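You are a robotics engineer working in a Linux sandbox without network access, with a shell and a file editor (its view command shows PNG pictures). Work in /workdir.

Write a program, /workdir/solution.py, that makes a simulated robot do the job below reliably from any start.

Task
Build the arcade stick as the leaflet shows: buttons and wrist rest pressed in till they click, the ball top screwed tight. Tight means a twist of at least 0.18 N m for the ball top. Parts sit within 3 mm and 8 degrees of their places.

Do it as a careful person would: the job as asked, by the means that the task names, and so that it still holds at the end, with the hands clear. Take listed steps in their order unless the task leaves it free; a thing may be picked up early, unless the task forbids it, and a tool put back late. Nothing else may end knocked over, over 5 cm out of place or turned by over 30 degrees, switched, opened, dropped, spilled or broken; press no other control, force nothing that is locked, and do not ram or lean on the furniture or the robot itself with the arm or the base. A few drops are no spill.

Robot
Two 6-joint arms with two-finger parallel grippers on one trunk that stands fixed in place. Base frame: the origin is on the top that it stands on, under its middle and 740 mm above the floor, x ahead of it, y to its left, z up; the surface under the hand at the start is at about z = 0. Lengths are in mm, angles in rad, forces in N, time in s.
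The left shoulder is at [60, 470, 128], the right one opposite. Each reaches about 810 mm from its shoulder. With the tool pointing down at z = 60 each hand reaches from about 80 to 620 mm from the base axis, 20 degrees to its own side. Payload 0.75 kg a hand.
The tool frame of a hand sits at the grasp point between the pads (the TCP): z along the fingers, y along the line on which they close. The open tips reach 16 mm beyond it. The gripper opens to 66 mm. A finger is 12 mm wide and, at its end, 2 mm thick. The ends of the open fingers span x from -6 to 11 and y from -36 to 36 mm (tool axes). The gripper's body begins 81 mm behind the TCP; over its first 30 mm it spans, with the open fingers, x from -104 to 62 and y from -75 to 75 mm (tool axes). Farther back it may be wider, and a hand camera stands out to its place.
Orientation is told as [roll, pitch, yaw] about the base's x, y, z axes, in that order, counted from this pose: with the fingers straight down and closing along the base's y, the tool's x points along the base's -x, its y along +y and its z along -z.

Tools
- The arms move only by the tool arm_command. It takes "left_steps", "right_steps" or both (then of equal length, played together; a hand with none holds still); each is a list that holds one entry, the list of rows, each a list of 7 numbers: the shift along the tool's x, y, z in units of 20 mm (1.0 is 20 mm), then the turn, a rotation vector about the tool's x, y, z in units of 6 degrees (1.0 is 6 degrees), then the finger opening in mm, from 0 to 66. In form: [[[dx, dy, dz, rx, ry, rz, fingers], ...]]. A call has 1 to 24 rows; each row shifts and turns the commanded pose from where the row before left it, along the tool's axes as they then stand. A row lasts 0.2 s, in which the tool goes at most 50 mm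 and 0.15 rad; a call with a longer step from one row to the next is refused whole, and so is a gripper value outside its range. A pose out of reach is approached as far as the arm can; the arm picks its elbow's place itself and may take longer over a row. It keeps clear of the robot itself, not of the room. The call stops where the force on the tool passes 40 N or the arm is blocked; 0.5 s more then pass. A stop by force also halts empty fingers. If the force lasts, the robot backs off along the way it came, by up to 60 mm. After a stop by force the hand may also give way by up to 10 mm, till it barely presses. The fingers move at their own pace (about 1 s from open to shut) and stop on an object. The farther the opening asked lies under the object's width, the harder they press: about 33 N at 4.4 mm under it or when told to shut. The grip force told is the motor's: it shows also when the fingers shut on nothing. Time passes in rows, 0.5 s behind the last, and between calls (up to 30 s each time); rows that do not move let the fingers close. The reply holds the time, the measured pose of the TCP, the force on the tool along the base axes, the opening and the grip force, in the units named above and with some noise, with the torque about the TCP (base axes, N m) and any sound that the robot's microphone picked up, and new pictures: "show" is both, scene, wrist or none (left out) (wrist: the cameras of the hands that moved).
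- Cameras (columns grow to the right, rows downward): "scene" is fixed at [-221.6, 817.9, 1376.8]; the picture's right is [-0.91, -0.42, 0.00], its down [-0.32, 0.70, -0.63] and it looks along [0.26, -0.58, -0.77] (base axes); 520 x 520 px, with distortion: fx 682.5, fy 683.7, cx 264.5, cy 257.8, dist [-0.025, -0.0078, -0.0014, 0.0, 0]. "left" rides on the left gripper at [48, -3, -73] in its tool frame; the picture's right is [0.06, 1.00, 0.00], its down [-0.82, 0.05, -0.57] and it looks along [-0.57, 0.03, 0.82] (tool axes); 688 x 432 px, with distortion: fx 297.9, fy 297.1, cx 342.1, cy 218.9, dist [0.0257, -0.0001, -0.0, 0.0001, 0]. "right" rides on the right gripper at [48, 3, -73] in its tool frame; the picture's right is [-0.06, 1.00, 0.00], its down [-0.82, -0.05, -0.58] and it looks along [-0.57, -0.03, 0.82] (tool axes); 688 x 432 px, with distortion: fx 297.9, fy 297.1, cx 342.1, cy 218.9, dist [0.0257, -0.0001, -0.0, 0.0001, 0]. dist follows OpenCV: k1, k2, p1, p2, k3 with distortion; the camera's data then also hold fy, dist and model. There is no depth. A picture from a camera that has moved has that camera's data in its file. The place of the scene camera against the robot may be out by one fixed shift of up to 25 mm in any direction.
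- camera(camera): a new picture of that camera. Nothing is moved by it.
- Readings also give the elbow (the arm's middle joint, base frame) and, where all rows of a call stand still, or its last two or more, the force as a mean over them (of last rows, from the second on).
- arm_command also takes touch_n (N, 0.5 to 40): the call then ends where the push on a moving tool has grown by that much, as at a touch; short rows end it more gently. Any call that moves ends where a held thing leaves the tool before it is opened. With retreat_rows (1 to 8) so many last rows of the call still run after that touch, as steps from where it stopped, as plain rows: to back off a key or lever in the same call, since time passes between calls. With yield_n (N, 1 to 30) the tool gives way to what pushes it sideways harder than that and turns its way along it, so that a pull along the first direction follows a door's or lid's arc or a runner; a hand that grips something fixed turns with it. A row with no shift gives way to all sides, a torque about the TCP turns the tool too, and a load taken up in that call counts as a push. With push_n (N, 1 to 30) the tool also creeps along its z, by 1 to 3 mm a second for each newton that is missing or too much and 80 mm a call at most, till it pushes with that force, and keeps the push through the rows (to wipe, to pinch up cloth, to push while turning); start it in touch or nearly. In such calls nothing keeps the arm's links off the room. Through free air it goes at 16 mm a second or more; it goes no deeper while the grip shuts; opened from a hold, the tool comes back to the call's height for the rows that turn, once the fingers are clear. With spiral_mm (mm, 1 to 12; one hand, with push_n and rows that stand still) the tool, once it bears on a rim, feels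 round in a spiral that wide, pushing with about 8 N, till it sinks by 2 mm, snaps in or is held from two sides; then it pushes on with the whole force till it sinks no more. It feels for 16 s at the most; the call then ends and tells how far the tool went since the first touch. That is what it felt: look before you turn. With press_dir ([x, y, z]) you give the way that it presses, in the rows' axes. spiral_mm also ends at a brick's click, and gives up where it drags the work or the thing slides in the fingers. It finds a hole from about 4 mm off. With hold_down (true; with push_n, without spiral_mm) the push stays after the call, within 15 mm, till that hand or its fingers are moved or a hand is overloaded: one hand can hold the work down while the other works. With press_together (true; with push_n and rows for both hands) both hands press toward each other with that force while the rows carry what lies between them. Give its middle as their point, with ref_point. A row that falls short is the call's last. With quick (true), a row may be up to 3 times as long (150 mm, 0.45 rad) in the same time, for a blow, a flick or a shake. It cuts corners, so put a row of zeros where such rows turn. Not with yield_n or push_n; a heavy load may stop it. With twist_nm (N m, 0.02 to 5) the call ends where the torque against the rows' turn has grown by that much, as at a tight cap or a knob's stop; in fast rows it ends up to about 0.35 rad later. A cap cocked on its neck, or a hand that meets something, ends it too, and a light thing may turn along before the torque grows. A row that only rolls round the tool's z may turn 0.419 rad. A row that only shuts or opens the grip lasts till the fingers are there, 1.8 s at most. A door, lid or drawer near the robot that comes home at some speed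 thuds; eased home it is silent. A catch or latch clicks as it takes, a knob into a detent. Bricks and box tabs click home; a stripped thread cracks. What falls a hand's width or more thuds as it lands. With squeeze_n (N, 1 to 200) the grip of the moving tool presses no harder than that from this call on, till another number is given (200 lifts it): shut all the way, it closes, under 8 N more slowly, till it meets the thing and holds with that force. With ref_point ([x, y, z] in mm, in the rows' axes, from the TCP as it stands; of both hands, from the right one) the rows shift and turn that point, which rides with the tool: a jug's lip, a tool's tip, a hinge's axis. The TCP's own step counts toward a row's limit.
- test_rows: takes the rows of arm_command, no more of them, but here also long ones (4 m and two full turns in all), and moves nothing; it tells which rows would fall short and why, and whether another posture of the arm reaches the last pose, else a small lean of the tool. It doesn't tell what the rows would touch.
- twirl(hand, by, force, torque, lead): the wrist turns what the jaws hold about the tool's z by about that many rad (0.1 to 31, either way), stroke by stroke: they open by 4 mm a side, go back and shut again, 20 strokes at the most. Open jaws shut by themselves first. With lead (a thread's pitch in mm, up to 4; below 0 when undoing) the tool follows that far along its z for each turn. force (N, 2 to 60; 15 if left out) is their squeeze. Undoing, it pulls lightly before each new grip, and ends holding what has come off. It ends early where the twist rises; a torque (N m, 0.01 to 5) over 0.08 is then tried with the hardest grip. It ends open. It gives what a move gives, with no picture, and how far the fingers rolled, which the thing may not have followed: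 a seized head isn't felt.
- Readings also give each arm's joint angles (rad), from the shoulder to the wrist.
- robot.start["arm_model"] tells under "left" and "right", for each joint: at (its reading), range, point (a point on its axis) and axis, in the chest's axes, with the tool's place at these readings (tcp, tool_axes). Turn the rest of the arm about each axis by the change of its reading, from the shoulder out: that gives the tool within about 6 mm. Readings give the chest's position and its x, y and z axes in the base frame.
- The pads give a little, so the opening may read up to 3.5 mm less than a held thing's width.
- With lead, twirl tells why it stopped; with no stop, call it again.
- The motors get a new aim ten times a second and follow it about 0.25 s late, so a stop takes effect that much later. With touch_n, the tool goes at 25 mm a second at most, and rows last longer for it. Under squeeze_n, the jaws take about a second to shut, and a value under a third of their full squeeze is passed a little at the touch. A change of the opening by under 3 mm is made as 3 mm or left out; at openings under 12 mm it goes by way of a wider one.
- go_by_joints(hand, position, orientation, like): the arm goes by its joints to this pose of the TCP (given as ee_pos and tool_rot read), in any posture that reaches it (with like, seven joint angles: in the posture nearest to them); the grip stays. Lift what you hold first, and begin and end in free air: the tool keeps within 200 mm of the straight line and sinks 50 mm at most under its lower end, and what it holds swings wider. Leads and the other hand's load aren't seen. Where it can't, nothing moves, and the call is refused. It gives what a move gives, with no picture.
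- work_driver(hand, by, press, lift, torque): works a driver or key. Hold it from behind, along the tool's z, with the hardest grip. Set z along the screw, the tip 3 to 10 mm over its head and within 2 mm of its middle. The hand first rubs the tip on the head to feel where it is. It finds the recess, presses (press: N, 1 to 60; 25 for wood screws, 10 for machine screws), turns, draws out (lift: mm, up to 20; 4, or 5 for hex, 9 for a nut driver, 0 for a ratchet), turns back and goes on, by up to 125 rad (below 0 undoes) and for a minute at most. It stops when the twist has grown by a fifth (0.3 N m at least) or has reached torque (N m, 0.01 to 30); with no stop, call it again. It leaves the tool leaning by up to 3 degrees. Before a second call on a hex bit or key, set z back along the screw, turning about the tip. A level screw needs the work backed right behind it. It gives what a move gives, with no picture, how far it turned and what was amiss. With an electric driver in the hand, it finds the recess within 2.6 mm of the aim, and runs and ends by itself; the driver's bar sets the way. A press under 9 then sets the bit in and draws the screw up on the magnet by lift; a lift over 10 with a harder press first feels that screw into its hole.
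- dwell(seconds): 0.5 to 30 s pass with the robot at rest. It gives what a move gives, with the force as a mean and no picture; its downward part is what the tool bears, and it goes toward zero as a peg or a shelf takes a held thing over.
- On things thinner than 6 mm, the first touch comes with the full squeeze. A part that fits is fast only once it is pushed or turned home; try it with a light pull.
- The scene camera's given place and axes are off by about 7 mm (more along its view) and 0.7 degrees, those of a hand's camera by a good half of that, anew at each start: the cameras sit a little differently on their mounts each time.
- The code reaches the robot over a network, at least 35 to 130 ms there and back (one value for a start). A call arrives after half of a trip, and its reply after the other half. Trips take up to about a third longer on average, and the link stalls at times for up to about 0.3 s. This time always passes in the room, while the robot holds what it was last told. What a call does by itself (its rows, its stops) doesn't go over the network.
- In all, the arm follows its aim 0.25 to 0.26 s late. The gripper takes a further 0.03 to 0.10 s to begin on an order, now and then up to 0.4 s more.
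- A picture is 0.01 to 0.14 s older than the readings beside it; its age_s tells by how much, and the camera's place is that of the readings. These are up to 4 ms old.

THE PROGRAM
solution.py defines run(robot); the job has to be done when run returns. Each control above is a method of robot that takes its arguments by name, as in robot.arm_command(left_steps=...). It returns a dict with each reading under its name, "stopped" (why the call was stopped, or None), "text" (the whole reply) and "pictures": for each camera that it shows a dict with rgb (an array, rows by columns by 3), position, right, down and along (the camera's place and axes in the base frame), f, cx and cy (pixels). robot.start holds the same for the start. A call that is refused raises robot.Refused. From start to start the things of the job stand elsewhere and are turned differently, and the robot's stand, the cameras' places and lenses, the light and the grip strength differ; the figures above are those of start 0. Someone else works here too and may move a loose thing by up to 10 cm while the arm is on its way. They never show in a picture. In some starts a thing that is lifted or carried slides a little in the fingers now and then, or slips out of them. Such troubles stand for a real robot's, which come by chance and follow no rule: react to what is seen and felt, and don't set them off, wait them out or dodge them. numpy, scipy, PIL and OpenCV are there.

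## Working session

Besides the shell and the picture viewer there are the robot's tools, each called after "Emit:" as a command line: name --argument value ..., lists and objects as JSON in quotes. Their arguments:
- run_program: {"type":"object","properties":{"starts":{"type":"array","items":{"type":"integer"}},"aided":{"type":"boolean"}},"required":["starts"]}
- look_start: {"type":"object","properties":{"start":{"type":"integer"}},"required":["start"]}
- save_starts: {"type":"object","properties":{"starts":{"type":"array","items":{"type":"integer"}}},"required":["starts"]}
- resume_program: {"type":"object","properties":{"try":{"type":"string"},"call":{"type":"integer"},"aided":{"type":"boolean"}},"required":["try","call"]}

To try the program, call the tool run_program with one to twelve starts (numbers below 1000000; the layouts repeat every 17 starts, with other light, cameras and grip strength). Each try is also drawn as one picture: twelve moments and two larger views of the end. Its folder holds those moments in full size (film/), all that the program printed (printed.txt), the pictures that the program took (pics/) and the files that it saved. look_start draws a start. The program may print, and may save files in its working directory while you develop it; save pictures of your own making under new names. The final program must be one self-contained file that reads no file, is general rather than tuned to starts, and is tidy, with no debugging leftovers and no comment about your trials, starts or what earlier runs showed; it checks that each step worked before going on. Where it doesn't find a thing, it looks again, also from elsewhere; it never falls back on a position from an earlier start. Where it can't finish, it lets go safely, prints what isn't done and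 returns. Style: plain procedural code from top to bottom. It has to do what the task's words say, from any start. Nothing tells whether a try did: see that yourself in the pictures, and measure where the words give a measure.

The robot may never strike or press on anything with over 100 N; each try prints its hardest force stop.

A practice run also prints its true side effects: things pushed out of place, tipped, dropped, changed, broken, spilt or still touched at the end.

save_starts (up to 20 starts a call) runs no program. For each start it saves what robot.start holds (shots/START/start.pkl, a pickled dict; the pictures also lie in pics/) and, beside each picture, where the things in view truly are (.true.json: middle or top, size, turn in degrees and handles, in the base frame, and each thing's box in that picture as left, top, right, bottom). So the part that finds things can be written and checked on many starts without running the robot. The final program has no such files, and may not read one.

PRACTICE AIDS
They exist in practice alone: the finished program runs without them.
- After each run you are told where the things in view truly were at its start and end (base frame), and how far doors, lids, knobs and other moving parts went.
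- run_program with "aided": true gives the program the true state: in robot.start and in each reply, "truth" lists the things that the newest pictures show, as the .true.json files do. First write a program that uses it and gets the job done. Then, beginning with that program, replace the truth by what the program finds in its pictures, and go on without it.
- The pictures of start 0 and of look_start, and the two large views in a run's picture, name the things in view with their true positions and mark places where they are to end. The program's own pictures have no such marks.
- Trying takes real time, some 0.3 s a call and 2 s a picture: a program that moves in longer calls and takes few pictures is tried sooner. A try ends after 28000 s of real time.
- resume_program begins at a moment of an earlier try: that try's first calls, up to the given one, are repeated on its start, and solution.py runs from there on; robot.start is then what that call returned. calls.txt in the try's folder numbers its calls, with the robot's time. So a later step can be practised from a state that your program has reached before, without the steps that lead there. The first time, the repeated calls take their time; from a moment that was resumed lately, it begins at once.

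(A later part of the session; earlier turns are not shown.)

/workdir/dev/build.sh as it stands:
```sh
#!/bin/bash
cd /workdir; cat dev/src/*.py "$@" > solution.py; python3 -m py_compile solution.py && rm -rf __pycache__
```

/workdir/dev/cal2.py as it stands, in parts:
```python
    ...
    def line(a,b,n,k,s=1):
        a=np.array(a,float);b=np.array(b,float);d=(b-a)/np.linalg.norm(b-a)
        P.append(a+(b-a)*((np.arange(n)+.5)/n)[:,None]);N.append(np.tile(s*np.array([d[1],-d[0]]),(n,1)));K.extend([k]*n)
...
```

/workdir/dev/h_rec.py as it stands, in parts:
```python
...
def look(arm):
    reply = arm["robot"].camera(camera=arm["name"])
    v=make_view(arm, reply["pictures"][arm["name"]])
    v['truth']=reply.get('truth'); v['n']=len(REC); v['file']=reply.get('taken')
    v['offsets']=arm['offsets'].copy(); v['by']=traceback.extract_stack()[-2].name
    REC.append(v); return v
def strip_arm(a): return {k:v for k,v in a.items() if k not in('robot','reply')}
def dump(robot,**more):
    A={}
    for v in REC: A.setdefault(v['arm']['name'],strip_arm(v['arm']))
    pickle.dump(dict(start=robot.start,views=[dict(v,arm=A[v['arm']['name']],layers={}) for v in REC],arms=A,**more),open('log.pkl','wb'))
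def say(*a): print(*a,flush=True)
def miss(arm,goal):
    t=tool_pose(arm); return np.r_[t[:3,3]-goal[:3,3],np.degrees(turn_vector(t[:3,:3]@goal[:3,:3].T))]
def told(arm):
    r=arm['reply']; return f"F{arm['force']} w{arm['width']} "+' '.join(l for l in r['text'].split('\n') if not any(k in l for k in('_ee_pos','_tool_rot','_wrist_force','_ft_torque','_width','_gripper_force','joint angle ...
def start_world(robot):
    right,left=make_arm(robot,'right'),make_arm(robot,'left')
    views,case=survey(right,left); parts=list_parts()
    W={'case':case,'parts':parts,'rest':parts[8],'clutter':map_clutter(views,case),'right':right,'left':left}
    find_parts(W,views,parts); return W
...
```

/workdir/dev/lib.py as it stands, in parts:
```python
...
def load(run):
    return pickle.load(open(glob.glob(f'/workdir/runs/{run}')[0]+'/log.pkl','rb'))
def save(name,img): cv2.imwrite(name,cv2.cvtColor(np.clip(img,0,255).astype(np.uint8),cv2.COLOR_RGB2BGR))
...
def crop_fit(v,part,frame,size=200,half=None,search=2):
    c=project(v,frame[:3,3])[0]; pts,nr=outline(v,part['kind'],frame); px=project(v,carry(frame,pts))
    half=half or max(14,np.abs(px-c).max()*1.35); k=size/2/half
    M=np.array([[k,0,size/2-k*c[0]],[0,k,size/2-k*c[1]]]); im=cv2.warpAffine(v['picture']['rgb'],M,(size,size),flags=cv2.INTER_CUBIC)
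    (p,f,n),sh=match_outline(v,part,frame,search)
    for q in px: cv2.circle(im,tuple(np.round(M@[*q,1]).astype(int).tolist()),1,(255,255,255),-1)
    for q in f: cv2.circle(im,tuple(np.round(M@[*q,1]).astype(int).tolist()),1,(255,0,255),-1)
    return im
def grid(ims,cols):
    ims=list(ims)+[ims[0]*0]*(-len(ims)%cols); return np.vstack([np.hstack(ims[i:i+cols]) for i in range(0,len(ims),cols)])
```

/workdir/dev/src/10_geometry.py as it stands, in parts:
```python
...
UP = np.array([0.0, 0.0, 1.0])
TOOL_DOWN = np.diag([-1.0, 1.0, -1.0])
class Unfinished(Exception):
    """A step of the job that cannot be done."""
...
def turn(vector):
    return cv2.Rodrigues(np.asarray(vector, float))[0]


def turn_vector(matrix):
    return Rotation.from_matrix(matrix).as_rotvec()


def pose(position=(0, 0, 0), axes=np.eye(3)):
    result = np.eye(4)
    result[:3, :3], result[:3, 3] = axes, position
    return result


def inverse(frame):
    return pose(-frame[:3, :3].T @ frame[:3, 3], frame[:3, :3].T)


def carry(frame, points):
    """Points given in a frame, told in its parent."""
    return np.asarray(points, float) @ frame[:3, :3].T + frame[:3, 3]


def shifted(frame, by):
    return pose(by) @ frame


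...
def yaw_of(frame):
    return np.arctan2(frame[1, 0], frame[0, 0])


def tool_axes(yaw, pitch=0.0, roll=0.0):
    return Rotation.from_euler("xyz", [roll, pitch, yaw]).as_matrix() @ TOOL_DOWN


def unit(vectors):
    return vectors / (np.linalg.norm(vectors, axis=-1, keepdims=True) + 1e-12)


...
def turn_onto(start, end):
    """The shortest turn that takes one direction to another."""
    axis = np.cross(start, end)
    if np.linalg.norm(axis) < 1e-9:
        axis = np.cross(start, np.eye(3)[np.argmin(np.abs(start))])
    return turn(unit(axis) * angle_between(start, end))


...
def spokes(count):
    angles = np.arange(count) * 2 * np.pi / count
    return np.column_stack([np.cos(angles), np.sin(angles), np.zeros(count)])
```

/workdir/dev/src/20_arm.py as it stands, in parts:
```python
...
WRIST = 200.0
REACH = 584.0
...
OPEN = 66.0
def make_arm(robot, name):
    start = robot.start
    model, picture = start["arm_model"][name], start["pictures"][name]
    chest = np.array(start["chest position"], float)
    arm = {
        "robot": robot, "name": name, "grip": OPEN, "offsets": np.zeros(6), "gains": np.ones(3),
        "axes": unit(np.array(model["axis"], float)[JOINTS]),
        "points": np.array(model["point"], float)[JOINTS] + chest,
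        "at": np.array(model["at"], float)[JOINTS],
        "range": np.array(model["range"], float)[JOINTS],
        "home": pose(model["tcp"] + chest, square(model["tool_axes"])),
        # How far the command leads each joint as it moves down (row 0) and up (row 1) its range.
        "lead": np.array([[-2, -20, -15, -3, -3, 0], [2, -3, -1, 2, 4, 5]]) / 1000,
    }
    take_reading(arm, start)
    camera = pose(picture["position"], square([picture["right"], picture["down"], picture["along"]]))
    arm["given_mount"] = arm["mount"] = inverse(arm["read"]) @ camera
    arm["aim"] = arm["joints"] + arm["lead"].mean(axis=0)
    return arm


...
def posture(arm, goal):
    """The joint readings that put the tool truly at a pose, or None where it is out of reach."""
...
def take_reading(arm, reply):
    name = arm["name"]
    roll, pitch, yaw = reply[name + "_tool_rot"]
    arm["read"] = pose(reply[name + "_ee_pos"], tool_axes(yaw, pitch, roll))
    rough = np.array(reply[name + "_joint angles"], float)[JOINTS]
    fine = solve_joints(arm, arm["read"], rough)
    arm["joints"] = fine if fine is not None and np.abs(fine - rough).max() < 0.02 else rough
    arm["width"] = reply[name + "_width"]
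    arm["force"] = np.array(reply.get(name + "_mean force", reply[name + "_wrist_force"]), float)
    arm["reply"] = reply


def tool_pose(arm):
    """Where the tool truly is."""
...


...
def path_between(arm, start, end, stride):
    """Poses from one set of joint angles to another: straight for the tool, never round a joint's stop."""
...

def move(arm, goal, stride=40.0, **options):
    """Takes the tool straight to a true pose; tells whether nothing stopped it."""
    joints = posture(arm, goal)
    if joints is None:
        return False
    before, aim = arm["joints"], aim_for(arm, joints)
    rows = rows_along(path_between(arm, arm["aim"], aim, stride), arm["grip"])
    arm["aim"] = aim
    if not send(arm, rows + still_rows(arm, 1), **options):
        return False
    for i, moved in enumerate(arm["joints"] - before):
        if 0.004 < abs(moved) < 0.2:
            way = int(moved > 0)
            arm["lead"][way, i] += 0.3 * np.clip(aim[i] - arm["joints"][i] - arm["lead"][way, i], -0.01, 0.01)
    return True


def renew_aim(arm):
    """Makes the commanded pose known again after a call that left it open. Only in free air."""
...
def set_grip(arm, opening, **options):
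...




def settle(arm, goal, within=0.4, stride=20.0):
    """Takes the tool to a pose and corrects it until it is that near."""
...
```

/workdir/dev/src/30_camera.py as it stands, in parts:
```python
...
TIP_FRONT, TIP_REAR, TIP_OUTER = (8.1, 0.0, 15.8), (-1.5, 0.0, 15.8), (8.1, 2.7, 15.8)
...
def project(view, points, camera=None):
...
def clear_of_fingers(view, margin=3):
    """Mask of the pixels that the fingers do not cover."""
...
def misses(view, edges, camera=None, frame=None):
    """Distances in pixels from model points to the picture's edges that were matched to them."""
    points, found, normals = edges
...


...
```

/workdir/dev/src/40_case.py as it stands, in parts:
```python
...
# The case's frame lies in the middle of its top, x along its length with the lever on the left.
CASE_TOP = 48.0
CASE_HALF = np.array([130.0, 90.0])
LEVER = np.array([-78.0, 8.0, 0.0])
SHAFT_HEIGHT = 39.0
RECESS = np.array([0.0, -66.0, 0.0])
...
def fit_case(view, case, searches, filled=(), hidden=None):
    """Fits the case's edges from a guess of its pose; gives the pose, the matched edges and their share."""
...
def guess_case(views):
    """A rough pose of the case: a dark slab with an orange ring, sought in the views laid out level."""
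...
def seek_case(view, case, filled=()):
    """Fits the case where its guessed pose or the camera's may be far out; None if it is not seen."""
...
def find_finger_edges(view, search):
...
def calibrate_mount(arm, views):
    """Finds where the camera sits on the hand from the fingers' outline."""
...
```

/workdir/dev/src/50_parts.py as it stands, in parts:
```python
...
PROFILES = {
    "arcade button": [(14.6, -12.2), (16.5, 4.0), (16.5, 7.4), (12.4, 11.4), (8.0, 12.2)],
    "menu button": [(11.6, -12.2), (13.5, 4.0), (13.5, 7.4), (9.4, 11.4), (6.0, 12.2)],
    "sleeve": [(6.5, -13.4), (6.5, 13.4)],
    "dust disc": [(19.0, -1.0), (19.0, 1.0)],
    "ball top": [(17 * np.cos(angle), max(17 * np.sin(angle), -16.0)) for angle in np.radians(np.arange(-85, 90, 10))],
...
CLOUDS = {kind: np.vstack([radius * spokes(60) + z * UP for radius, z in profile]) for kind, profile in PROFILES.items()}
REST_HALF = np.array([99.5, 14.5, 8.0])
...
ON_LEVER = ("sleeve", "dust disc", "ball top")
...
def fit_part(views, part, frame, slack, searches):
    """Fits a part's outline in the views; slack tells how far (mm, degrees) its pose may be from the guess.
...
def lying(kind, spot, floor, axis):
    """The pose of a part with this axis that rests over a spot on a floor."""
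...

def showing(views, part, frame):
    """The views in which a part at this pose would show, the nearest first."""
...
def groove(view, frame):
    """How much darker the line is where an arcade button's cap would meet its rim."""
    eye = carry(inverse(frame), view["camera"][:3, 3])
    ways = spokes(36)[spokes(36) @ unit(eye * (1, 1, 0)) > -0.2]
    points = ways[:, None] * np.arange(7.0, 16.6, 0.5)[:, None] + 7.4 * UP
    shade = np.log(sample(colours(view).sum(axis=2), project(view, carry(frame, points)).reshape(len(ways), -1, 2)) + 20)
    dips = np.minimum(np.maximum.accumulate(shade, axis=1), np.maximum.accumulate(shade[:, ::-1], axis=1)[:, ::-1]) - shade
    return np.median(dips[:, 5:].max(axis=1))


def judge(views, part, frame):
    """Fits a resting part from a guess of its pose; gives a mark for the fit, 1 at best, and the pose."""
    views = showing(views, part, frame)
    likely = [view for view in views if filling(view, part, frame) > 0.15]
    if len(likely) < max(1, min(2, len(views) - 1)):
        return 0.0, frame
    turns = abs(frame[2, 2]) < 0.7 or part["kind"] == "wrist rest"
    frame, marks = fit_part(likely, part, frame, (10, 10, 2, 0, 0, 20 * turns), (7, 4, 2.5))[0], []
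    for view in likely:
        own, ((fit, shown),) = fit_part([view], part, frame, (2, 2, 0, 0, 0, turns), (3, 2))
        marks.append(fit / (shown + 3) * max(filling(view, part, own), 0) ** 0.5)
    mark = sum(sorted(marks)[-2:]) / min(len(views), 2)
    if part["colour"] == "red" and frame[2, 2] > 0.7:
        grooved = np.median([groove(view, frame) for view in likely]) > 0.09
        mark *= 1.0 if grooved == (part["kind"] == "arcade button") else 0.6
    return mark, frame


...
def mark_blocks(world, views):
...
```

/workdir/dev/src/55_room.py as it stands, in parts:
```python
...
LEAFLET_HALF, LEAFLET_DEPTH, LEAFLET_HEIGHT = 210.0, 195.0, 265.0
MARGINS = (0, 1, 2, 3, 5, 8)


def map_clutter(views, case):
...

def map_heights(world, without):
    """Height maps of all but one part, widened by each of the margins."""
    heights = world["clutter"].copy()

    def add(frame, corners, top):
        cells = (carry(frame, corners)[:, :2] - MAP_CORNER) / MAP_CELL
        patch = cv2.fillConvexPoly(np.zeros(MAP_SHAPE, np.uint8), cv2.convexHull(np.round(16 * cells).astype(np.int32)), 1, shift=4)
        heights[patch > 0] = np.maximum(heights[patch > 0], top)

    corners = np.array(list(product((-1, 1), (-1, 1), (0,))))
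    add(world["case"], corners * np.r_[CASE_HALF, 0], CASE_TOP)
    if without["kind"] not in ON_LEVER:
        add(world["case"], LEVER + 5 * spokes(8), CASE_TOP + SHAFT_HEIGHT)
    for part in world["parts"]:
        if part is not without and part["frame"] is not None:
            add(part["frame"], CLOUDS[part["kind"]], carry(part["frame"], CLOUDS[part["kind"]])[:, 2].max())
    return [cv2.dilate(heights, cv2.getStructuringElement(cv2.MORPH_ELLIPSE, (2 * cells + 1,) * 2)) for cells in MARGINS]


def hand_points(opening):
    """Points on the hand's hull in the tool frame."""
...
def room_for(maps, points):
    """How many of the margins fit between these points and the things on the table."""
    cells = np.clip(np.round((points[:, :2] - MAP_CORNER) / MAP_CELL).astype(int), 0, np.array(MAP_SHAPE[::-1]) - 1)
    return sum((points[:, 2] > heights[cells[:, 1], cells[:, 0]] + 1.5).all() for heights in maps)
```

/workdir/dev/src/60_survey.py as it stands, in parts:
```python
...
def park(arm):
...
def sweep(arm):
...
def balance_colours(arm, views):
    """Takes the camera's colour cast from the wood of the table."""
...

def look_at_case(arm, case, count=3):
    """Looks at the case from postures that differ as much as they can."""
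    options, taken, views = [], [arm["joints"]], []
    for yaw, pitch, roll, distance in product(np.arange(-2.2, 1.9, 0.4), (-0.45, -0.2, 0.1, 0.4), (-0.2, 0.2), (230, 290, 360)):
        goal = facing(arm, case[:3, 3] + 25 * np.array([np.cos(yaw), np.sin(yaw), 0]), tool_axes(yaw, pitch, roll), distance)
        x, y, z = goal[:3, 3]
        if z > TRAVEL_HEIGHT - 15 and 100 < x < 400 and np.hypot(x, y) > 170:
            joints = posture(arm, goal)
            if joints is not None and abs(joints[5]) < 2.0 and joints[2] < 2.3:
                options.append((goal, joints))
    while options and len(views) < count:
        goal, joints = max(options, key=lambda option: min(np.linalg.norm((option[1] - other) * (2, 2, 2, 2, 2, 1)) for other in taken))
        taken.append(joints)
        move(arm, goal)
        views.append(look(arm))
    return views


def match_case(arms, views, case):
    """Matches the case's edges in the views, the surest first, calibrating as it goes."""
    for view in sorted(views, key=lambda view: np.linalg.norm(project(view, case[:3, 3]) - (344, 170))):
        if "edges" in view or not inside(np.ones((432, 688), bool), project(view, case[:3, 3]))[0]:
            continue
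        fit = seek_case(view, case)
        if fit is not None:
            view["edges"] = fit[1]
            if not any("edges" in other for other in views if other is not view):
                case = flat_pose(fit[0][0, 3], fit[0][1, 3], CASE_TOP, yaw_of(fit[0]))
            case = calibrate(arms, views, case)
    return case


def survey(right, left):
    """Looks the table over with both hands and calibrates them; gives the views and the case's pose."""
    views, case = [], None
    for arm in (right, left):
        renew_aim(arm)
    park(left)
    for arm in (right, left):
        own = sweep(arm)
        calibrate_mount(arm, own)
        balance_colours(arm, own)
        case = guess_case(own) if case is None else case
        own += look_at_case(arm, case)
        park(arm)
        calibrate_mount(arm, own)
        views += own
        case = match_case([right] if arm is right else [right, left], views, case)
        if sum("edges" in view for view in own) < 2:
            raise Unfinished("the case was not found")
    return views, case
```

View /tmp/m.png

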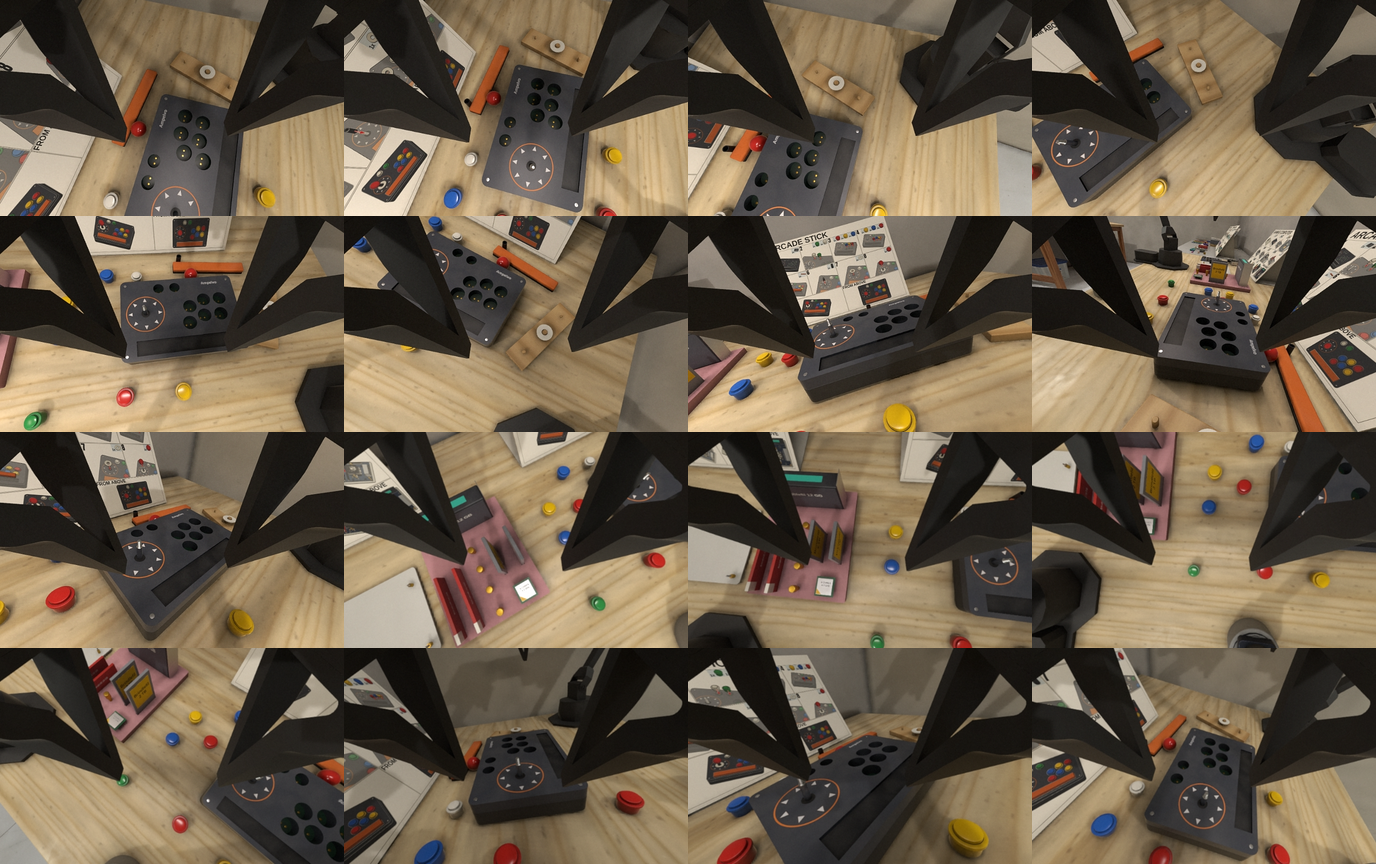

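```bash
cd /workdir && cat > /tmp/a.py <<'E'
exec(open('/workdir/dev/lib.py').read())
L=load('013_start3')
for v in L['views']:
    print(v['n'],v['arm']['name'][0],v['tool'][:3,3].round(),[t['centre'][:2] for t in v['truth'] if 'case' in t['name']],(len(v['edges'][0]),round(float(np.sqrt(np.mean(misses(v,v['edges'],frame=L['case'])**2))),1)) if 'edges' in v else 0)
print(L['case'][:2,3],[np.degrees(a['offsets']) for a in L['arms'].values()])
L=load('012_start3');print([np.degrees(a['offsets']) for a in L['arms'].values()])
E
python3 /tmp/a.py
```

```text
0 r [ 322. -150.  261.] [[310.0, -150.0]] (390, 0.4)
1 r [315. -77. 261.] [[310.0, -150.0]] (484, 0.5)
2 r [ 194. -235.  265.] [[310.0, -150.0]] (257, 0.7)
3 r [ 134. -243.  265.] [[310.0, -150.0]] (261, 0.5)
4 r [176. -92. 262.] [[310.0, -150.0]] (446, 0.4)
5 r [ 204. -304.  267.] [[310.0, -150.0]] (267, 0.4)
6 r [ 101. -118.  142.] [[310.0, -150.0]] (345, 0.5)
7 r [ 281. -339.  164.] [[310.0, -150.0]] (406, 0.6)
8 r [166. -17. 174.] [[310.0, -150.0]] (392, 0.5)
9 l [247. 250. 259.] [[310.0, -150.0]] 0
10 l [243. 179. 261.] [[310.0, -150.0]] 0
11 l [169. 111. 265.] [[310.0, -150.0]] 0
12 l [172.  44. 266.] [[310.0, -150.0]] (263, 1.9)
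13 l [273.  73. 160.] [[310.0, -150.0]] (346, 3.9)
14 l [166. -34. 142.] [[303.0, -124.0]] (378, 10.3)
15 l [288.  19. 231.] [[303.0, -124.0]] (434, 1.9)
[ 276.8 -125.5] [array([ 7.7,  0.7, -0.1, -4.2, -1.2,  4.1]), array([ 4.7, -7.1, 10.5, -2.4, -5. ,  9.9])]
[array([ 1.8,  0.7, -0. , -4.2, -1.2,  4. ]), array([ 0.1,  0.3,  0.2, -0.7, -0. ,  2.6])]
```

```bash
cd /workdir
python3 - <<'E'
s=open('dev/src/60_survey.py').read()
a=s.index('def survey(')
s=s[:a]+'''def survey(right, left):
    """Looks the table over with both hands and calibrates them; gives the views and the case's pose."""
    for arm in (right, left):
        renew_aim(arm)
    park(left)
    for _ in range(4):
        views, case = [], None
        for arm in (right, left):
            arm["offsets"] = np.zeros(6)
            own = sweep(arm)
            calibrate_mount(arm, own)
            balance_colours(arm, own)
            case = guess_case(own) if case is None else case
            own += look_at_case(arm, case, 3)
            park(arm)
            calibrate_mount(arm, own)
            views += own
            case = match_case([right] if arm is right else [right, left], views, case)
        # A last look with the first hand shows whether the case stood still throughout.
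        views += look_at_case(right, case, 1)
        views[-1]["fingers"] = find_finger_edges(views[-1], 2)
        case = match_case([right, left], views, case)
        matched = [view for view in views if "edges" in view]
        if ("edges" in views[-1] and all(sum(view["arm"] is arm for view in matched) > 1 for arm in (right, left))
                and all(np.std(misses(view, view["edges"], frame=case)) < 1.8 for view in matched)):
            return views, case
        print("The views of the case do not agree; looking again.")
    raise Unfinished("the case was not found")


'''
s=s.replace('def look_at_case(arm, case, count=3)','def look_at_case(arm, case, count)')
s=s.replace('np.std(misses(view, view["edges"], frame=case)) < 1.8','np.mean(misses(view, view["edges"], frame=case) ** 2) < 3.5')
s=s.replace('''        if "edges" in view or not inside''','''        if view.get("tried") or not inside''')
s=s.replace('''        fit = seek_case(view, case)
''','''        fit, view["tried"] = seek_case(view, case), True
''')
open('dev/src/60_survey.py','w').write(s)
E
dev/build.sh dev/h_rec.py dev/h_x.py
```

```text
(no output)
```

Emit:
run_program --starts '[3]' --aided true

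```text
start 3: the program ran to its end; ended at 164 s after 118 calls; force stops 0; side effects: none; picture: runs/014_start3/film.png
truly, at the start (base frame, mm): arcade stick case middle [310.0, -150.0, 44.0], turned -90.0 degrees; lever sleeve middle [488.0, -171.0, 13.0], turned 124.0 degrees; dust disc middle [312.0, -372.0, 28.0], turned -110.0 degrees; arcade button middle [448.0, 20.0, 12.0], turned -73.0 degrees; arcade button middle [154.0, -133.0, 12.0], turned -10.0 degrees; arcade button middle [160.0, -19.0, 12.0], turned -60.0 degrees; arcade button middle [346.0, 39.0, 12.0], turned -177.0 degrees; arcade button middle [295.0, 115.0, 12.0], turned 42.0 degrees; arcade button middle [377.0, 109.0, 12.0], turned 118.0 degrees; menu button middle [439.0, -54.0, 12.0], turned 1.0 degrees; menu button middle [146.0, 138.0, 12.0], turned -163.0 degrees; wrist rest middle [459.0, -252.0, 8.0], turned -95.0 degrees; ball top middle [433.0, -196.0, 17.0], turned -111.0 degrees; solid state drive middle [325.0, 232.0, 54.0], turned -90.0 degrees; solid state drive middle [325.0, 275.0, 54.0], turned -90.0 degrees; peg holder middle [312.0, -372.0, 17.0], turned -110.0 degrees
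truly, at the end (base frame, mm): arcade stick case middle [310.0, -150.0, 44.0], turned -90.0 degrees; lever sleeve middle [488.0, -171.0, 13.0], turned 124.0 degrees; dust disc middle [312.0, -372.0, 28.0], turned -110.0 degrees; arcade button middle [448.0, 20.0, 12.0], turned -73.0 degrees; arcade button middle [154.0, -133.0, 12.0], turned -10.0 degrees; arcade button middle [288.0, -164.0, 46.0], turned -58.0 degrees; arcade button middle [346.0, 39.0, 12.0], turned -177.0 degrees; arcade button middle [377.0, 109.0, 12.0], turned 118.0 degrees; menu button middle [439.0, -54.0, 12.0], turned 1.0 degrees; menu button middle [146.0, 138.0, 12.0], turned -163.0 degrees; wrist rest middle [459.0, -252.0, 8.0], turned -95.0 degrees; ball top middle [340.0, -241.0, 56.0], turned -112.0 degrees; memory bar middle [285.0, 405.0, 31.0], turned -90.0 degrees; memory bar middle [285.0, 365.0, 31.0], turned -90.0 degrees; thumb nut middle [277.0, 318.0, 29.0], turned -90.0 degrees; solid state drive middle [325.0, 275.0, 54.0], turned -90.0 degrees
], 0)] [ 341.3 -241.3   60.2]
 p 6 [ 0.5  0.5 13.6] F[-0.8 -1.3  8. ] w0.0 left_mean force: [0.49, -0.15, -0.04] right_mean force: [-0.84, -1.27, 8.01] right joints allow a turn about the tool's z of: [2.443, -3.665]
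 p 12 [ 0.5  0.5 13.4] F[-2.3 -2.5 12.8] w0.0 left_mean force: [0.53, -0.09, 0.03] right_mean force: [-2.3, -2.53, 12.79] right joints allow a turn about the tool's z of: [2.443, -3.665]
 p 20 [ 0.5  0.6 13.4] F[-4.9 -4.9 20.1] w0.0 left_mean force: [0.52, -0.22, 0.1] right_mean force: [-4.87, -4.94, 20.06] right joints allow a turn about the tool's z of: [2.443, -3.665]
 p 28 [ 0.5  0.7 13.2] F[-8.  -7.4 28.7] w0.0 left_mean force: [0.67, -0.03, 0.0] right_mean force: [-8.0, -7.43, 28.69] right joints allow a turn about the tool's z of: [2.443, -3.665]
 true [([439.0, -54.0, 12.0], 0)]
red arcade button hover [-0.  -0.6  0.2] 11.2 [[48 48]]
 m [ 0.2 -0.5 -0.  -0.4 -0.1 -0. ]
 m [ 0.2  0.1 -0.2 -0.1 -0.1  0.1]
 m [ 0.3 -0.  -0.7 -0.1  0.   0. ]
F[ 0.7  2.4 -0. ] w31.4 left_mean force: [0.15, 0.1, 0.03] right_mean force: [0.66, 2.4, -0.01] right joints allow a turn about the tool's z of: [1.745, -4.189]
 hold [ 3.  -0.1 13.6] [[29 32]]
 case [-0.2  0.1  1. ] [0.2 0.7 0.1] 174 0.91
 m [-0.1 -0.4  0.5 -0.  -0.1  0.1] [1.  0.3 1.9]
 m [-0.3 -0.4 -0.4 -0.1 -0.   0. ] [ 0.5 -0.8  1.2]
 m [-0.5 -0.5 -0.2 -0.  -0.   0. ] [0.8 0.  1.1]
 m [-0.8  0.1 -1.3 -0.   0.1 -0.1] [-1.4 -3.   0.4]
 d 0 [ 0.1  0.6  0.4  0.1 -0.1 -0. ] [0.5 0.5 1.7] True
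 d -3 [-0.2  0.1  0.1  0.1 -0.1 -0. ] [-0.1  0.6  1.8] True
 d -6 [ 0.1 -0.5  0.4  0.1 -0.1  0. ] [-0.1  0.2  2.7] True
 d -8 [ 0.6  0.  -0.7  0.1 -0.1 -0.1] [0.9 0.4 1.5] True
 true [([288.0, -164.0, 47.0], 0)] [ 288.7 -164.8   60.2]
 p 6 [-0.6  0.7 -1. ] F[-0.3 -0.6  6.2] w0.0 left_mean force: [0.19, 0.01, -0.06] right_mean force: [-0.35, -0.64, 6.22] right joints allow a turn about the tool's z of: [2.094, -3.84] heard: snap
 p 12 [-0.6  0.8 -1. ] F[-1.2 -2.9 13.3] w0.0 left_mean force: [0.23, 0.17, -0.03] right_mean force: [-1.16, -2.94, 13.33] right joints allow a turn about the tool's z of: [2.094, -3.84]
 p 20 [-0.7  0.8 -1.1] F[-3.1 -5.6 20.4] w0.0 left_mean force: [-0.03, 0.08, 0.29] right_mean force: [-3.06, -5.63, 20.38] right joints allow a turn about the tool's z of: [2.094, -3.84]
 p 28 [-0.6  0.9 -1.2] F[-5.3 -8.8 28.6] w0.0 left_mean force: [-0.08, -0.05, -0.07] right_mean force: [-5.32, -8.81, 28.62] right joints allow a turn about the tool's z of: [2.094, -3.84]
 true [([288.0, -164.0, 46.0], 0)]
```

```bash
cd /workdir && head -8 runs/014_start3/printed.txt | cut -c1-110; sed -i 's/^CASE_TOP = 48.0/CASE_TOP = 50.0/; s/^SHAFT_HEIGHT = 39.0/SHAFT_HEIGHT = 37.0/' dev/src/40_case.py
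python3 - <<'E'
s=open('/workdir/dev/h_rec.py').read()
s=s.replace("'chest','time_s','truth')","'chest','time_s','truth','mean force','joints allow')")
open('/workdir/dev/h_rec.py','w').write(s)
E
cat > /tmp/a.py <<'E'
exec(open('/workdir/dev/lib.py').read())
np.set_printoptions(precision=2)
L=load('014_start3'); V=L['views']; S=[v for v in V if v['by'] in('sweep','look_at_case')]
ims=[]
for v in V:
    if 'part' in v: ims.append(crop_fit(v,v['part'],v['part']['frame'],size=400,half=75))
save('/tmp/m.png',grid(ims,4))
for spot in ((433,-196),(160,-19),(346,39),(377,109),(295,115),(448,20)):
  for k in('arcade button','ball top'):
    p=dict(kind=k,colour='red'); m,f=judge(S,p,lying(k,spot,0,UP))
    if m: print(spot,k,round(m,2),f[:3,3],np.array([groove(v,f) for v in showing(S,p,f)]))
E
python3 /tmp/a.py
```

```text
red arcade button hover [-0.6 -0.2  1.6] 12.2 [[29 48]]
 m [-1.2 -0.3 -1.3 -0.3  0.4  0.2]
 m [-0.2 -0.8  0.4 -0.   0.1 -0.4]
 m [ 0.4  0.1 -1.1  0.1  0.  -0.2]
F[-3.2 -2.4  0.6] w32.8 left_mean force: [0.83, -0.27, 0.12] right_mean force: [-3.18, -2.41, 0.57] right join
 hold [ 5.5  0.1 14.1] [[17 34]]
 case [-0.  -0.1  0. ] [0.2 0.7 0.2] 125 0.9
 m [ 0.4 -1.   0.6  0.1 -0.  -0. ] [-0.2  0.3  2. ]
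(433, -196) arcade button 0.56 [ 432.91 -195.02   11.32] [0.02 0.16 0.02 0.03]
(433, -196) ball top 0.82 [ 433.98 -195.92   13.36] [0.01 0.04 0.   0.  ]
(160, -19) arcade button 0.83 [159.19 -20.27  10.99] [0.6  0.38 0.46 0.18]
(160, -19) ball top 0.49 [159.04 -19.96  12.62] [0.55 0.29 0.47 0.19]
(346, 39) arcade button 0.84 [345.55  40.06   9.38] [0.63 0.6  0.55 0.14]
(346, 39) ball top 0.31 [346.24  40.08  14.43] [0.14 0.14 0.07 0.18]
```

View /tmp/m.png

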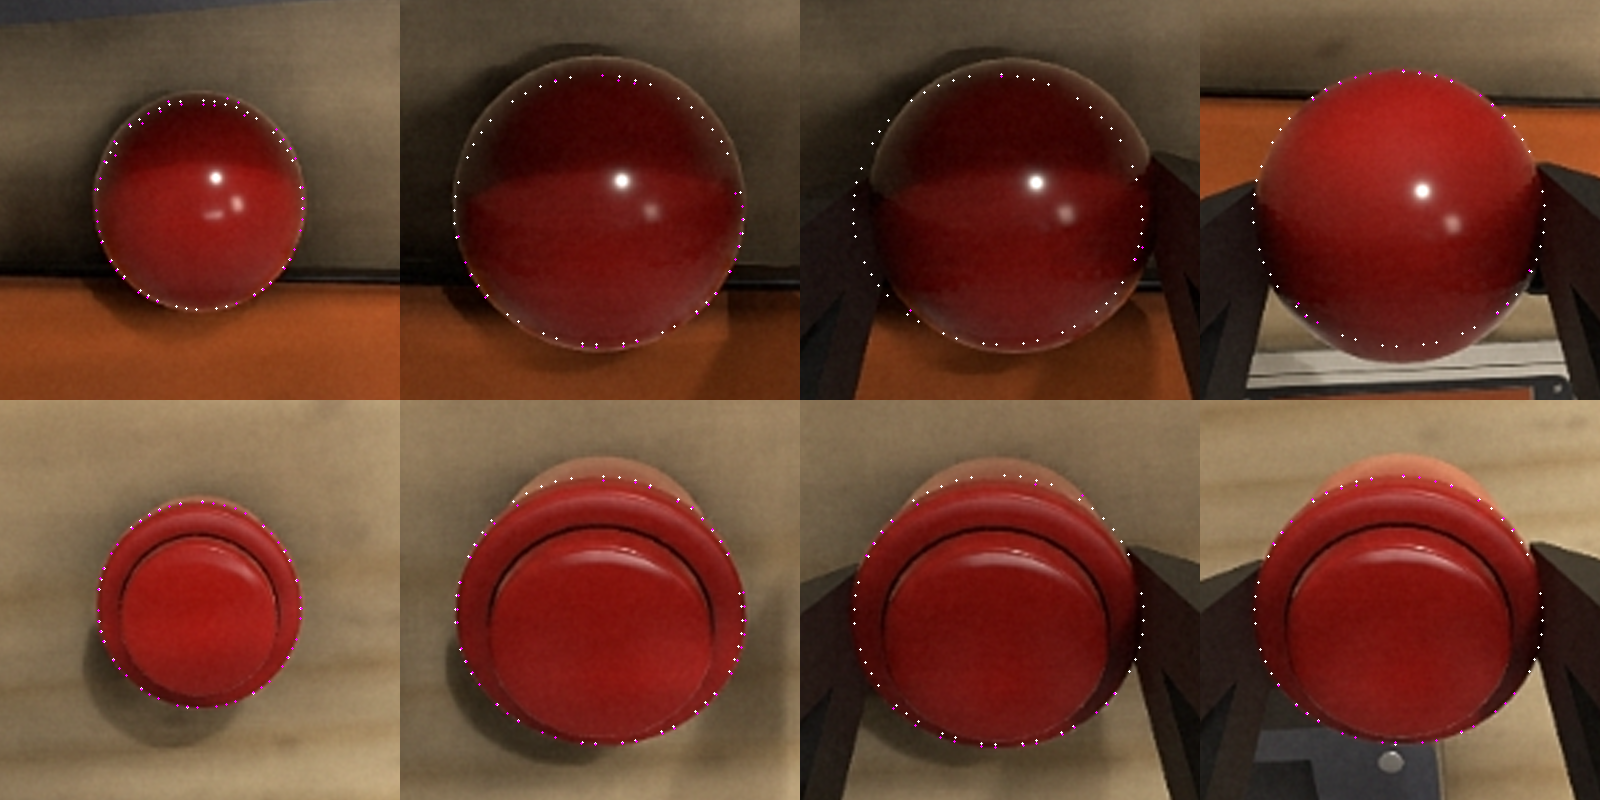

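```bash
cd /workdir
python3 - <<'E'
s=open('dev/src/20_arm.py').read()
s=s.replace('''def move(arm, goal, stride=40.0, **options):
    """Takes the tool straight to a true pose; tells whether nothing stopped it."""''','''def move(arm, goal, stride=40.0, free=True, **options):
    """Takes the tool straight to a true pose; tells whether nothing stopped it. Free moves teach the friction."""''')
s=s.replace('''        if 0.004 < abs(moved) < 0.2:''','''        if free and 0.004 < abs(moved) < 0.2:''')
s=s.replace('''    arm["reply"] = reply
''','''    arm["reply"] = reply
    arm["heard"] += [line for line in reply.get("text", "").splitlines() if line.startswith("heard")]
''')
s=s.replace('''"gains": np.ones(3),''','''"gains": np.ones(3), "heard": [],''')
open('dev/src/20_arm.py','w').write(s)
s=open('dev/src/50_parts.py').read()
s=s.replace('return np.median(dips[:, 5:].max(axis=1))','return np.percentile(dips[:, 5:].max(axis=1), 35)')
s=s.replace('''np.median([groove(view, frame) for view in likely]) > 0.09''','''np.mean([min(groove(view, frame), 0.2) for view in likely]) > 0.085''')
open('dev/src/50_parts.py','w').write(s)
s=open('dev/src/55_room.py').read()
s=s.replace('''def map_heights(world, without):
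    """Height maps of all but one part, widened by each of the margins."""''','''def map_heights(world, without=None):
    """Height maps of all things but one part, widened by each of the margins."""''')
s=s.replace('''    if without["kind"] not in ON_LEVER:
        add(world["case"], LEVER + 5 * spokes(8), CASE_TOP + SHAFT_HEIGHT)
''','''    add(world["case"], LEVER + 4 * spokes(8), CASE_TOP + SHAFT_HEIGHT)
''')
s=s.replace('''        if part is not without and part["frame"] is not None:
            add(part["frame"], CLOUDS[part["kind"]], carry(part["frame"], CLOUDS[part["kind"]])[:, 2].max())
''','''        frame = world["case"] @ pose(part["seat"]) if part["built"] else part["frame"]
        if part is not without and frame is not None:
            add(frame, CLOUDS[part["kind"]], carry(frame, CLOUDS[part["kind"]])[:, 2].max())
''')
s=s.replace('''    return sum((points[:, 2] > heights[cells[:, 1], cells[:, 0]] + 1.5).all() for heights in maps)''','''    return sum((points[:, 2] > heights[cells[:, 1], cells[:, 0]]).all() for heights in maps)''')
s+='''

def lifted(arm, frame, height):
    """A pose raised to a height, and drawn toward the shoulder as far as the arm's reach needs."""
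    inward = unit((arm["points"][1] - frame[:3, 3]) * (1, 1, 0))
    for back in range(0, 160, 8):
        goal = shifted(frame, max(height - frame[2, 3], 0) * UP + back * inward)
        if posture(arm, goal) is not None:
            return goal
    return None


def way_is_free(arm, maps, points, start, end):
    joints = [posture(arm, frame) + arm["offsets"] for frame in (start, end)]
    for frame in path_between(arm, *joints, 15.0):
        wrist = frame[:3, 3] - WRIST * frame[:3, 2] - arm["points"][1]
        if (room_for(maps[-2:], carry(frame, points) - 10 * UP) == 0
                or np.linalg.norm(wrist) > REACH + 10 or np.hypot(*wrist[:2]) < 90):
            return False
    return True


def travel(world, arm, goal, part=None, hold=None):
    """Takes the hand, with what it holds, up, across and down to a pose, no higher than it must."""
    maps, points, start = map_heights(world, part), hand_points(max(arm["width"], arm["grip"])), tool_pose(arm)
    if part is not None:
        points = np.vstack([points, carry(hold, CLOUDS[part["kind"]][::7] if part["kind"] in PROFILES else rest_hull())])
    waypoint = pose(WAYPOINTS[arm["name"]], tool_axes(0.0))
    for via, height in product(([], [waypoint]), range(int(min(start[2, 3], goal[2, 3])), 340, 15)):
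        stops = [lifted(arm, frame, height) for frame in [start, *via, goal]]
        if all(stop is not None for stop in stops) and all(way_is_free(arm, maps, points, *leg) for leg in zip(stops, stops[1:])):
            for stop in stops + [goal]:
                if not np.allclose(stop, start, atol=0.01) and not move(arm, stop, 30.0 if part is not None else 40.0):
                    return False
                start = stop
            return True
    return False


def rest_hull():
    return np.array(list(product(np.linspace(-1, 1, 15), (-1, 1), (-1,)))) * REST_HALF
'''
s=s.replace('MARGINS = (0, 1, 2, 3, 5, 8)\n','MARGINS = (0, 1, 2, 3, 5, 8)\nWAYPOINTS = {"right": (290, -230, 100), "left": (290, 150, 100)}\n')
open('dev/src/55_room.py','w').write(s)
E
cat > dev/src/70_handle.py <<'E'
# ---------------------------------------------------------------- taking parts and setting them down

# For each kind: its width, the point on its axis that is gripped, where that point lies in the tool frame,
# and how far the hand may lean when it builds the part in.
GRIPS = {
    "arcade button": (33.0, 5.0, (3.0, 0, 9.5), 0.46),
    "menu button": (27.0, 5.0, (3.0, 0, 9.5), 0.46),
    "wrist rest": (29.0, 0.0, (3.0, 0, 11.5), 0.05),
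    "sleeve": (13.0, 7.0, (3.0, 0, 10.0), 0.2),
    "dust disc": (38.0, 0.0, (3.0, 0, 11.5), 0.05),
    "ball top": (34.0, 0.0, (0.0, 0, 7.0), 0.05),
}
YAWS = np.radians(np.arange(-180, 180, 15))
PITCHES = (0.0, -0.15, 0.15, -0.3, 0.3, -0.45, 0.45, -0.6, 0.6, -0.75, 0.75)
HOVER = 45.0


def grasp_pose(kind, frame, axes):
    """The tool's pose, with these axes, that grips a resting part."""
    _, along, point, _ = GRIPS[kind]
    tool = pose(carry(frame, along * UP) - axes @ point, axes)
    lowest_tip, floor = carry(tool, [TIP_FRONT, TIP_REAR])[:, 2].min(), carry(frame, CLOUDS[kind])[:, 2].min()
    return tool if kind == "dust disc" else shifted(tool, max(floor + 1.0 - lowest_tip, 0) * UP)


def backed(tool, distance):
    return tool @ pose(-distance * UP)


def lean_of(hold):
    """The hand's pitch at which the part that it holds is upright."""
    return np.arctan2(hold[0, 2], -hold[2, 2])


def upright_axes(hold, yaw):
    """The tool's axes, at a yaw, at which the part that it holds is upright."""
    return turn(yaw * UP) @ turn_onto(TOOL_DOWN @ hold[:3, 2], UP) @ TOOL_DOWN


def ease(arm, tool):
    """A cost for the wrist's turn from the middle of its range and for stretching; None out of reach."""
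    joints = posture(arm, tool)
    return None if joints is None else 0.25 * joints[5] ** 2 + 3 * max(0.6 - joints[2], 0)


def seat_options(world, part, hold):
    """The poses of the right hand that would hold a part in its seat, the best first."""
    arm, maps, options = world["right"], map_heights(world, part), []
    spot = carry(world["case"], part["seat"] + RELEASE[part["kind"]] * UP)
    yaws = YAWS
    if part["kind"] == "wrist rest":
        yaws = yaw_of(world["case"]) - yaw_of(pose(axes=upright_axes(hold, 0.0)) @ hold) + np.array([0, np.pi])
    for yaw in yaws:
        axes = upright_axes(hold, yaw)
        tool = pose(spot - axes @ hold[:3, 3], axes)
        room, cost = room_for(maps, carry(tool, hand_points(GRIPS[part["kind"]][0] + 12))), ease(arm, shifted(tool, 45 * UP))
        if room > 0 and cost is not None:
            options.append((cost - min(room, 4), tool))
    return [tool for _, tool in sorted(options, key=lambda option: option[0])]


def plan_grasp(world, part):
    """The best grasp of a part: the arm, the tool's axes, the opening, and whether it can be built in so."""
    kind, frame, maps, best = part["kind"], part["frame"], map_heights(world, part), (np.inf, None)
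    width, _, _, most_lean = GRIPS[kind]
    way = frame[:3, 0] if kind == "wrist rest" else frame[:3, 2]
    yaws = YAWS if np.hypot(*way[:2]) < 0.08 else np.arctan2(way[1], way[0]) + np.array([0, np.pi])
    for arm, yaw, pitch in product((world["right"], world["left"]), yaws, PITCHES[:3] if kind == "wrist rest" else PITCHES):
        axes = tool_axes(yaw, pitch)
        tool = grasp_pose(kind, frame, axes)
        costs = [ease(arm, place) for place in (tool, backed(tool, HOVER))]
        if None in costs:
            continue
        lean = abs(lean_of(inverse(tool) @ frame))
        lean = min(lean, np.pi - lean) if kind == "sleeve" else lean
        direct = arm is world["right"] and lean < most_lean
        for gap in (20, 14, 9):
            room = min(room_for(maps, carry(place, hand_points(opening))) for place, opening in
                       ((tool, width + gap), (backed(tool, HOVER / 2), width + gap), (backed(tool, HOVER), OPEN)))
            cost = (max(costs) + 4 * abs(pitch) + (0 if direct else 5 + 8 * max(lean - 0.7, 0)) + 0.1 * (20 - gap)
                    + (np.inf, 12, 6, 3, 1.5, 0.5, 0)[room])
            if cost < best[0]:
                best = (cost, (arm, axes, width + gap, direct))
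    return best[1]


def hand_view(view):
    """A view with its camera told in the tool frame."""
    return dict(view, camera=view["mount"], blocks=())


def measure_hold(view, part, hold):
    """Where a part sits in the fingers, from a view of that hand and where it sat before; None if it is not there."""
    best = (0.45, None)
    for shift in ((0, 0, 0), (0, 0, 4), (4, 0, 0), (-4, 0, 0)):
        fitted, ((fit, shown),) = fit_part([hand_view(view)], part, shifted(hold, shift), (5, 0.5, 3, 0, 0, 0), (12, 8, 5, 3, 2))
        if fit / (shown + 3) > best[0] + 0.03:
            best = (fit / (shown + 3), fitted)
        if best[0] > 0.75:
            break
    return best[1]


def pick(world, arm, part, axes, opening):
    """Looks at a part from close by and takes it; gives its pose in the tool frame, or None."""
    kind = part["kind"]
    arm["grip"] = OPEN
    if not travel(world, arm, backed(grasp_pose(kind, part["frame"], axes), HOVER)):
        return None
    view = look(arm)
    mark_blocks(world, [view])
    frame = fit_part([view], part, part["frame"], (10, 10, 1.5, 0, 0, 5 * (kind == "wrist rest")), (20, 14, 9, 5, 3, 2))[0]
    part["frame"], arm["grip"] = frame, opening
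    tool = grasp_pose(kind, frame, axes)
    move(arm, backed(tool, 24), 8)
    move(arm, backed(tool, 8), 8)
    move(arm, tool, 4)
    set_grip(arm, 0)
    hold = inverse(tool_pose(arm)) @ frame
    hold[1, 3] = 0
    return hold
E
cat > dev/src/80_build.py <<'E'
# ---------------------------------------------------------------- building

# How far above its seat each kind is let go.
RELEASE = {"arcade button": 7.0, "menu button": 7.0, "wrist rest": 4.0, "sleeve": 4.0, "dust disc": 8.0, "ball top": 0.0}


def covered(view, kind, frame):
    """Mask of the pixels that a part covers."""
    pixels = project(view, carry(frame, CLOUDS[kind] * (1 + 2 / np.abs(CLOUDS[kind]).max(axis=0))))
    return cv2.fillConvexPoly(np.zeros(view["picture"]["rgb"].shape[:2], np.uint8),
                              cv2.convexHull(pixels[pixels[:, 0] > -1e4].astype(np.int32)), 1) > 0


def see_case(world, view, part=None, hold=None):
    """The case's pose as a close view shows it, or None."""
    frames = [(other["kind"], world["case"] @ pose(other["seat"])) for other in world["parts"] if other["built"]]
    frames += [] if part is None else [(part["kind"], view["tool"] @ hold)]
    hidden = np.any([covered(view, *entry) for entry in frames] + [~clear_of_fingers(view)], axis=0)
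    case, edges, share = fit_case(view, world["case"], (12, 8, 5, 3, 2, 2), hidden=hidden)
    return case if share > 0.55 and len(edges[0]) > 50 else None
E
cat > dev/h_x.py <<'E'
def touch(W,arm,spot):
    top=pose(spot)@inverse(pose((3.3,0,15.8),TOOL_DOWN)); arm['grip']=0
    travel(W,arm,shifted(top,25*UP)); move(arm,shifted(top,5*UP),8); o=[]
    for z in (3,1.5,0,-1.5,-3,-4.5): move(arm,shifted(top,z*UP),2,False); o.append((miss(arm,top)[2].round(1).item(),arm['force'][2].round(1).item()))
    say('touch',spot[2].round(1),o); move(arm,shifted(top,25*UP),10,False)
def over(W,part,hold,high):
    arm=W['right']; tool=seat_options(W,part,hold)[0]; tool=shifted(tool,-RELEASE[part['kind']]*UP)
    say(' travel',travel(W,arm,shifted(tool,high*UP),part,hold))
    v=look(arm); h=measure_hold(v,part,hold); say(' hold',hold[:3,3],None if h is None else h[:3,3]); hold=hold if h is None else h; v['part']=dict(part,frame=v['tool']@hold)
    cs=see_case(W,v,part,hold); d=carry(cs,part['seat'])-carry(W['case'],part['seat']); say(' case',d,np.degrees(turn_vector(cs[:3,:3]@W['case'][:3,:3].T)))
    return pose(carry(cs,part['seat'])-tool[:3,:3]@hold[:3,3],tool[:3,:3]),hold
def down(arm,g,zs):
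    for z in zs: ok=move(arm,shifted(g,z*UP),3,False); say(' d',z,miss(arm,shifted(g,z*UP))[:3],arm['force'],ok,arm['heard']); arm['heard'].clear()
def take(W,part):
    arm,axes,opening,direct=plan_grasp(W,part); say(part['name'],arm['name'],np.degrees(Rotation.from_matrix(axes@TOOL_DOWN).as_euler('xyz')),opening,direct); f=part['frame']
    hold=pick(W,arm,part,axes,opening); say(' moved',part['frame'][:3,3]-f[:3,3],part['frame'][2,3].round(1),told(arm)); v=look(arm); v['part']=dict(part,frame=v['tool']@hold)
    move(arm,shifted(tool_pose(arm),30*UP),8); return hold
def tr(arm,name):
    return [(t['centre'],t['tilt'],t['yaw'],t['foot_top_z']) for t in look(arm)['truth'] if name in t['name']]
def run(robot):
    W=start_world(robot); arm=W['right']; P=W['parts']
    try:
        touch(W,arm,carry(W['case'],(-20,-25,0))); touch(W,arm,np.array([190,-270,0.]))
        part=P[8]; hold=take(W,part); g,hold=over(W,part,hold,30); settle(arm,shifted(g,13*UP)); down(arm,g,(10,8,6,4,2)); look(arm)
        set_grip(arm,45); move(arm,shifted(g,40*UP),10); say(tr(arm,'rest')); set_grip(arm,0)
        top=pose(carry(W['case'],part['seat']+8*UP))@inverse(pose((3.3,0,15.8),inverse(pose(axes=g[:3,:3]))[:3,:3]))
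        move(arm,shifted(top,10*UP),10); down(arm,top,(3,0,-3,-6,-9)); move(arm,shifted(top,50*UP),10); set_grip(arm,66); say(tr(arm,'rest')); part['built']=True
        part=P[9]; hold=take(W,part); g,hold=over(W,part,hold,55); settle(arm,shifted(g,42*UP)); down(arm,g,(39,36,33,28,22,12,5))
        set_grip(arm,30); move(arm,shifted(g,60*UP),10); say(tr(arm,'sleeve')); part['built']=True
        part=P[10]; hold=take(W,part); g,hold=over(W,part,hold,55); settle(arm,shifted(g,42*UP)); down(arm,g,(34,29,26,23,15,8))
        set_grip(arm,52); move(arm,shifted(g,60*UP),10); say(tr(arm,'disc')); part['built']=True
        part=P[11]; hold=take(W,part); g,hold=over(W,part,hold,30); settle(arm,shifted(g,14*UP)); down(arm,g,(11,9,7,5)); say(tr(arm,'ball'))
        pickle.dump(({k:strip_arm(W[k]) for k in('right','left')},{k:v for k,v in W.items() if k not in('right','left')},g,hold),open('state.pkl','wb'))
    finally:
        dump(robot,case=W['case'])
E
dev/build.sh dev/h_rec.py dev/h_x.py
```

```text
(no output)
```

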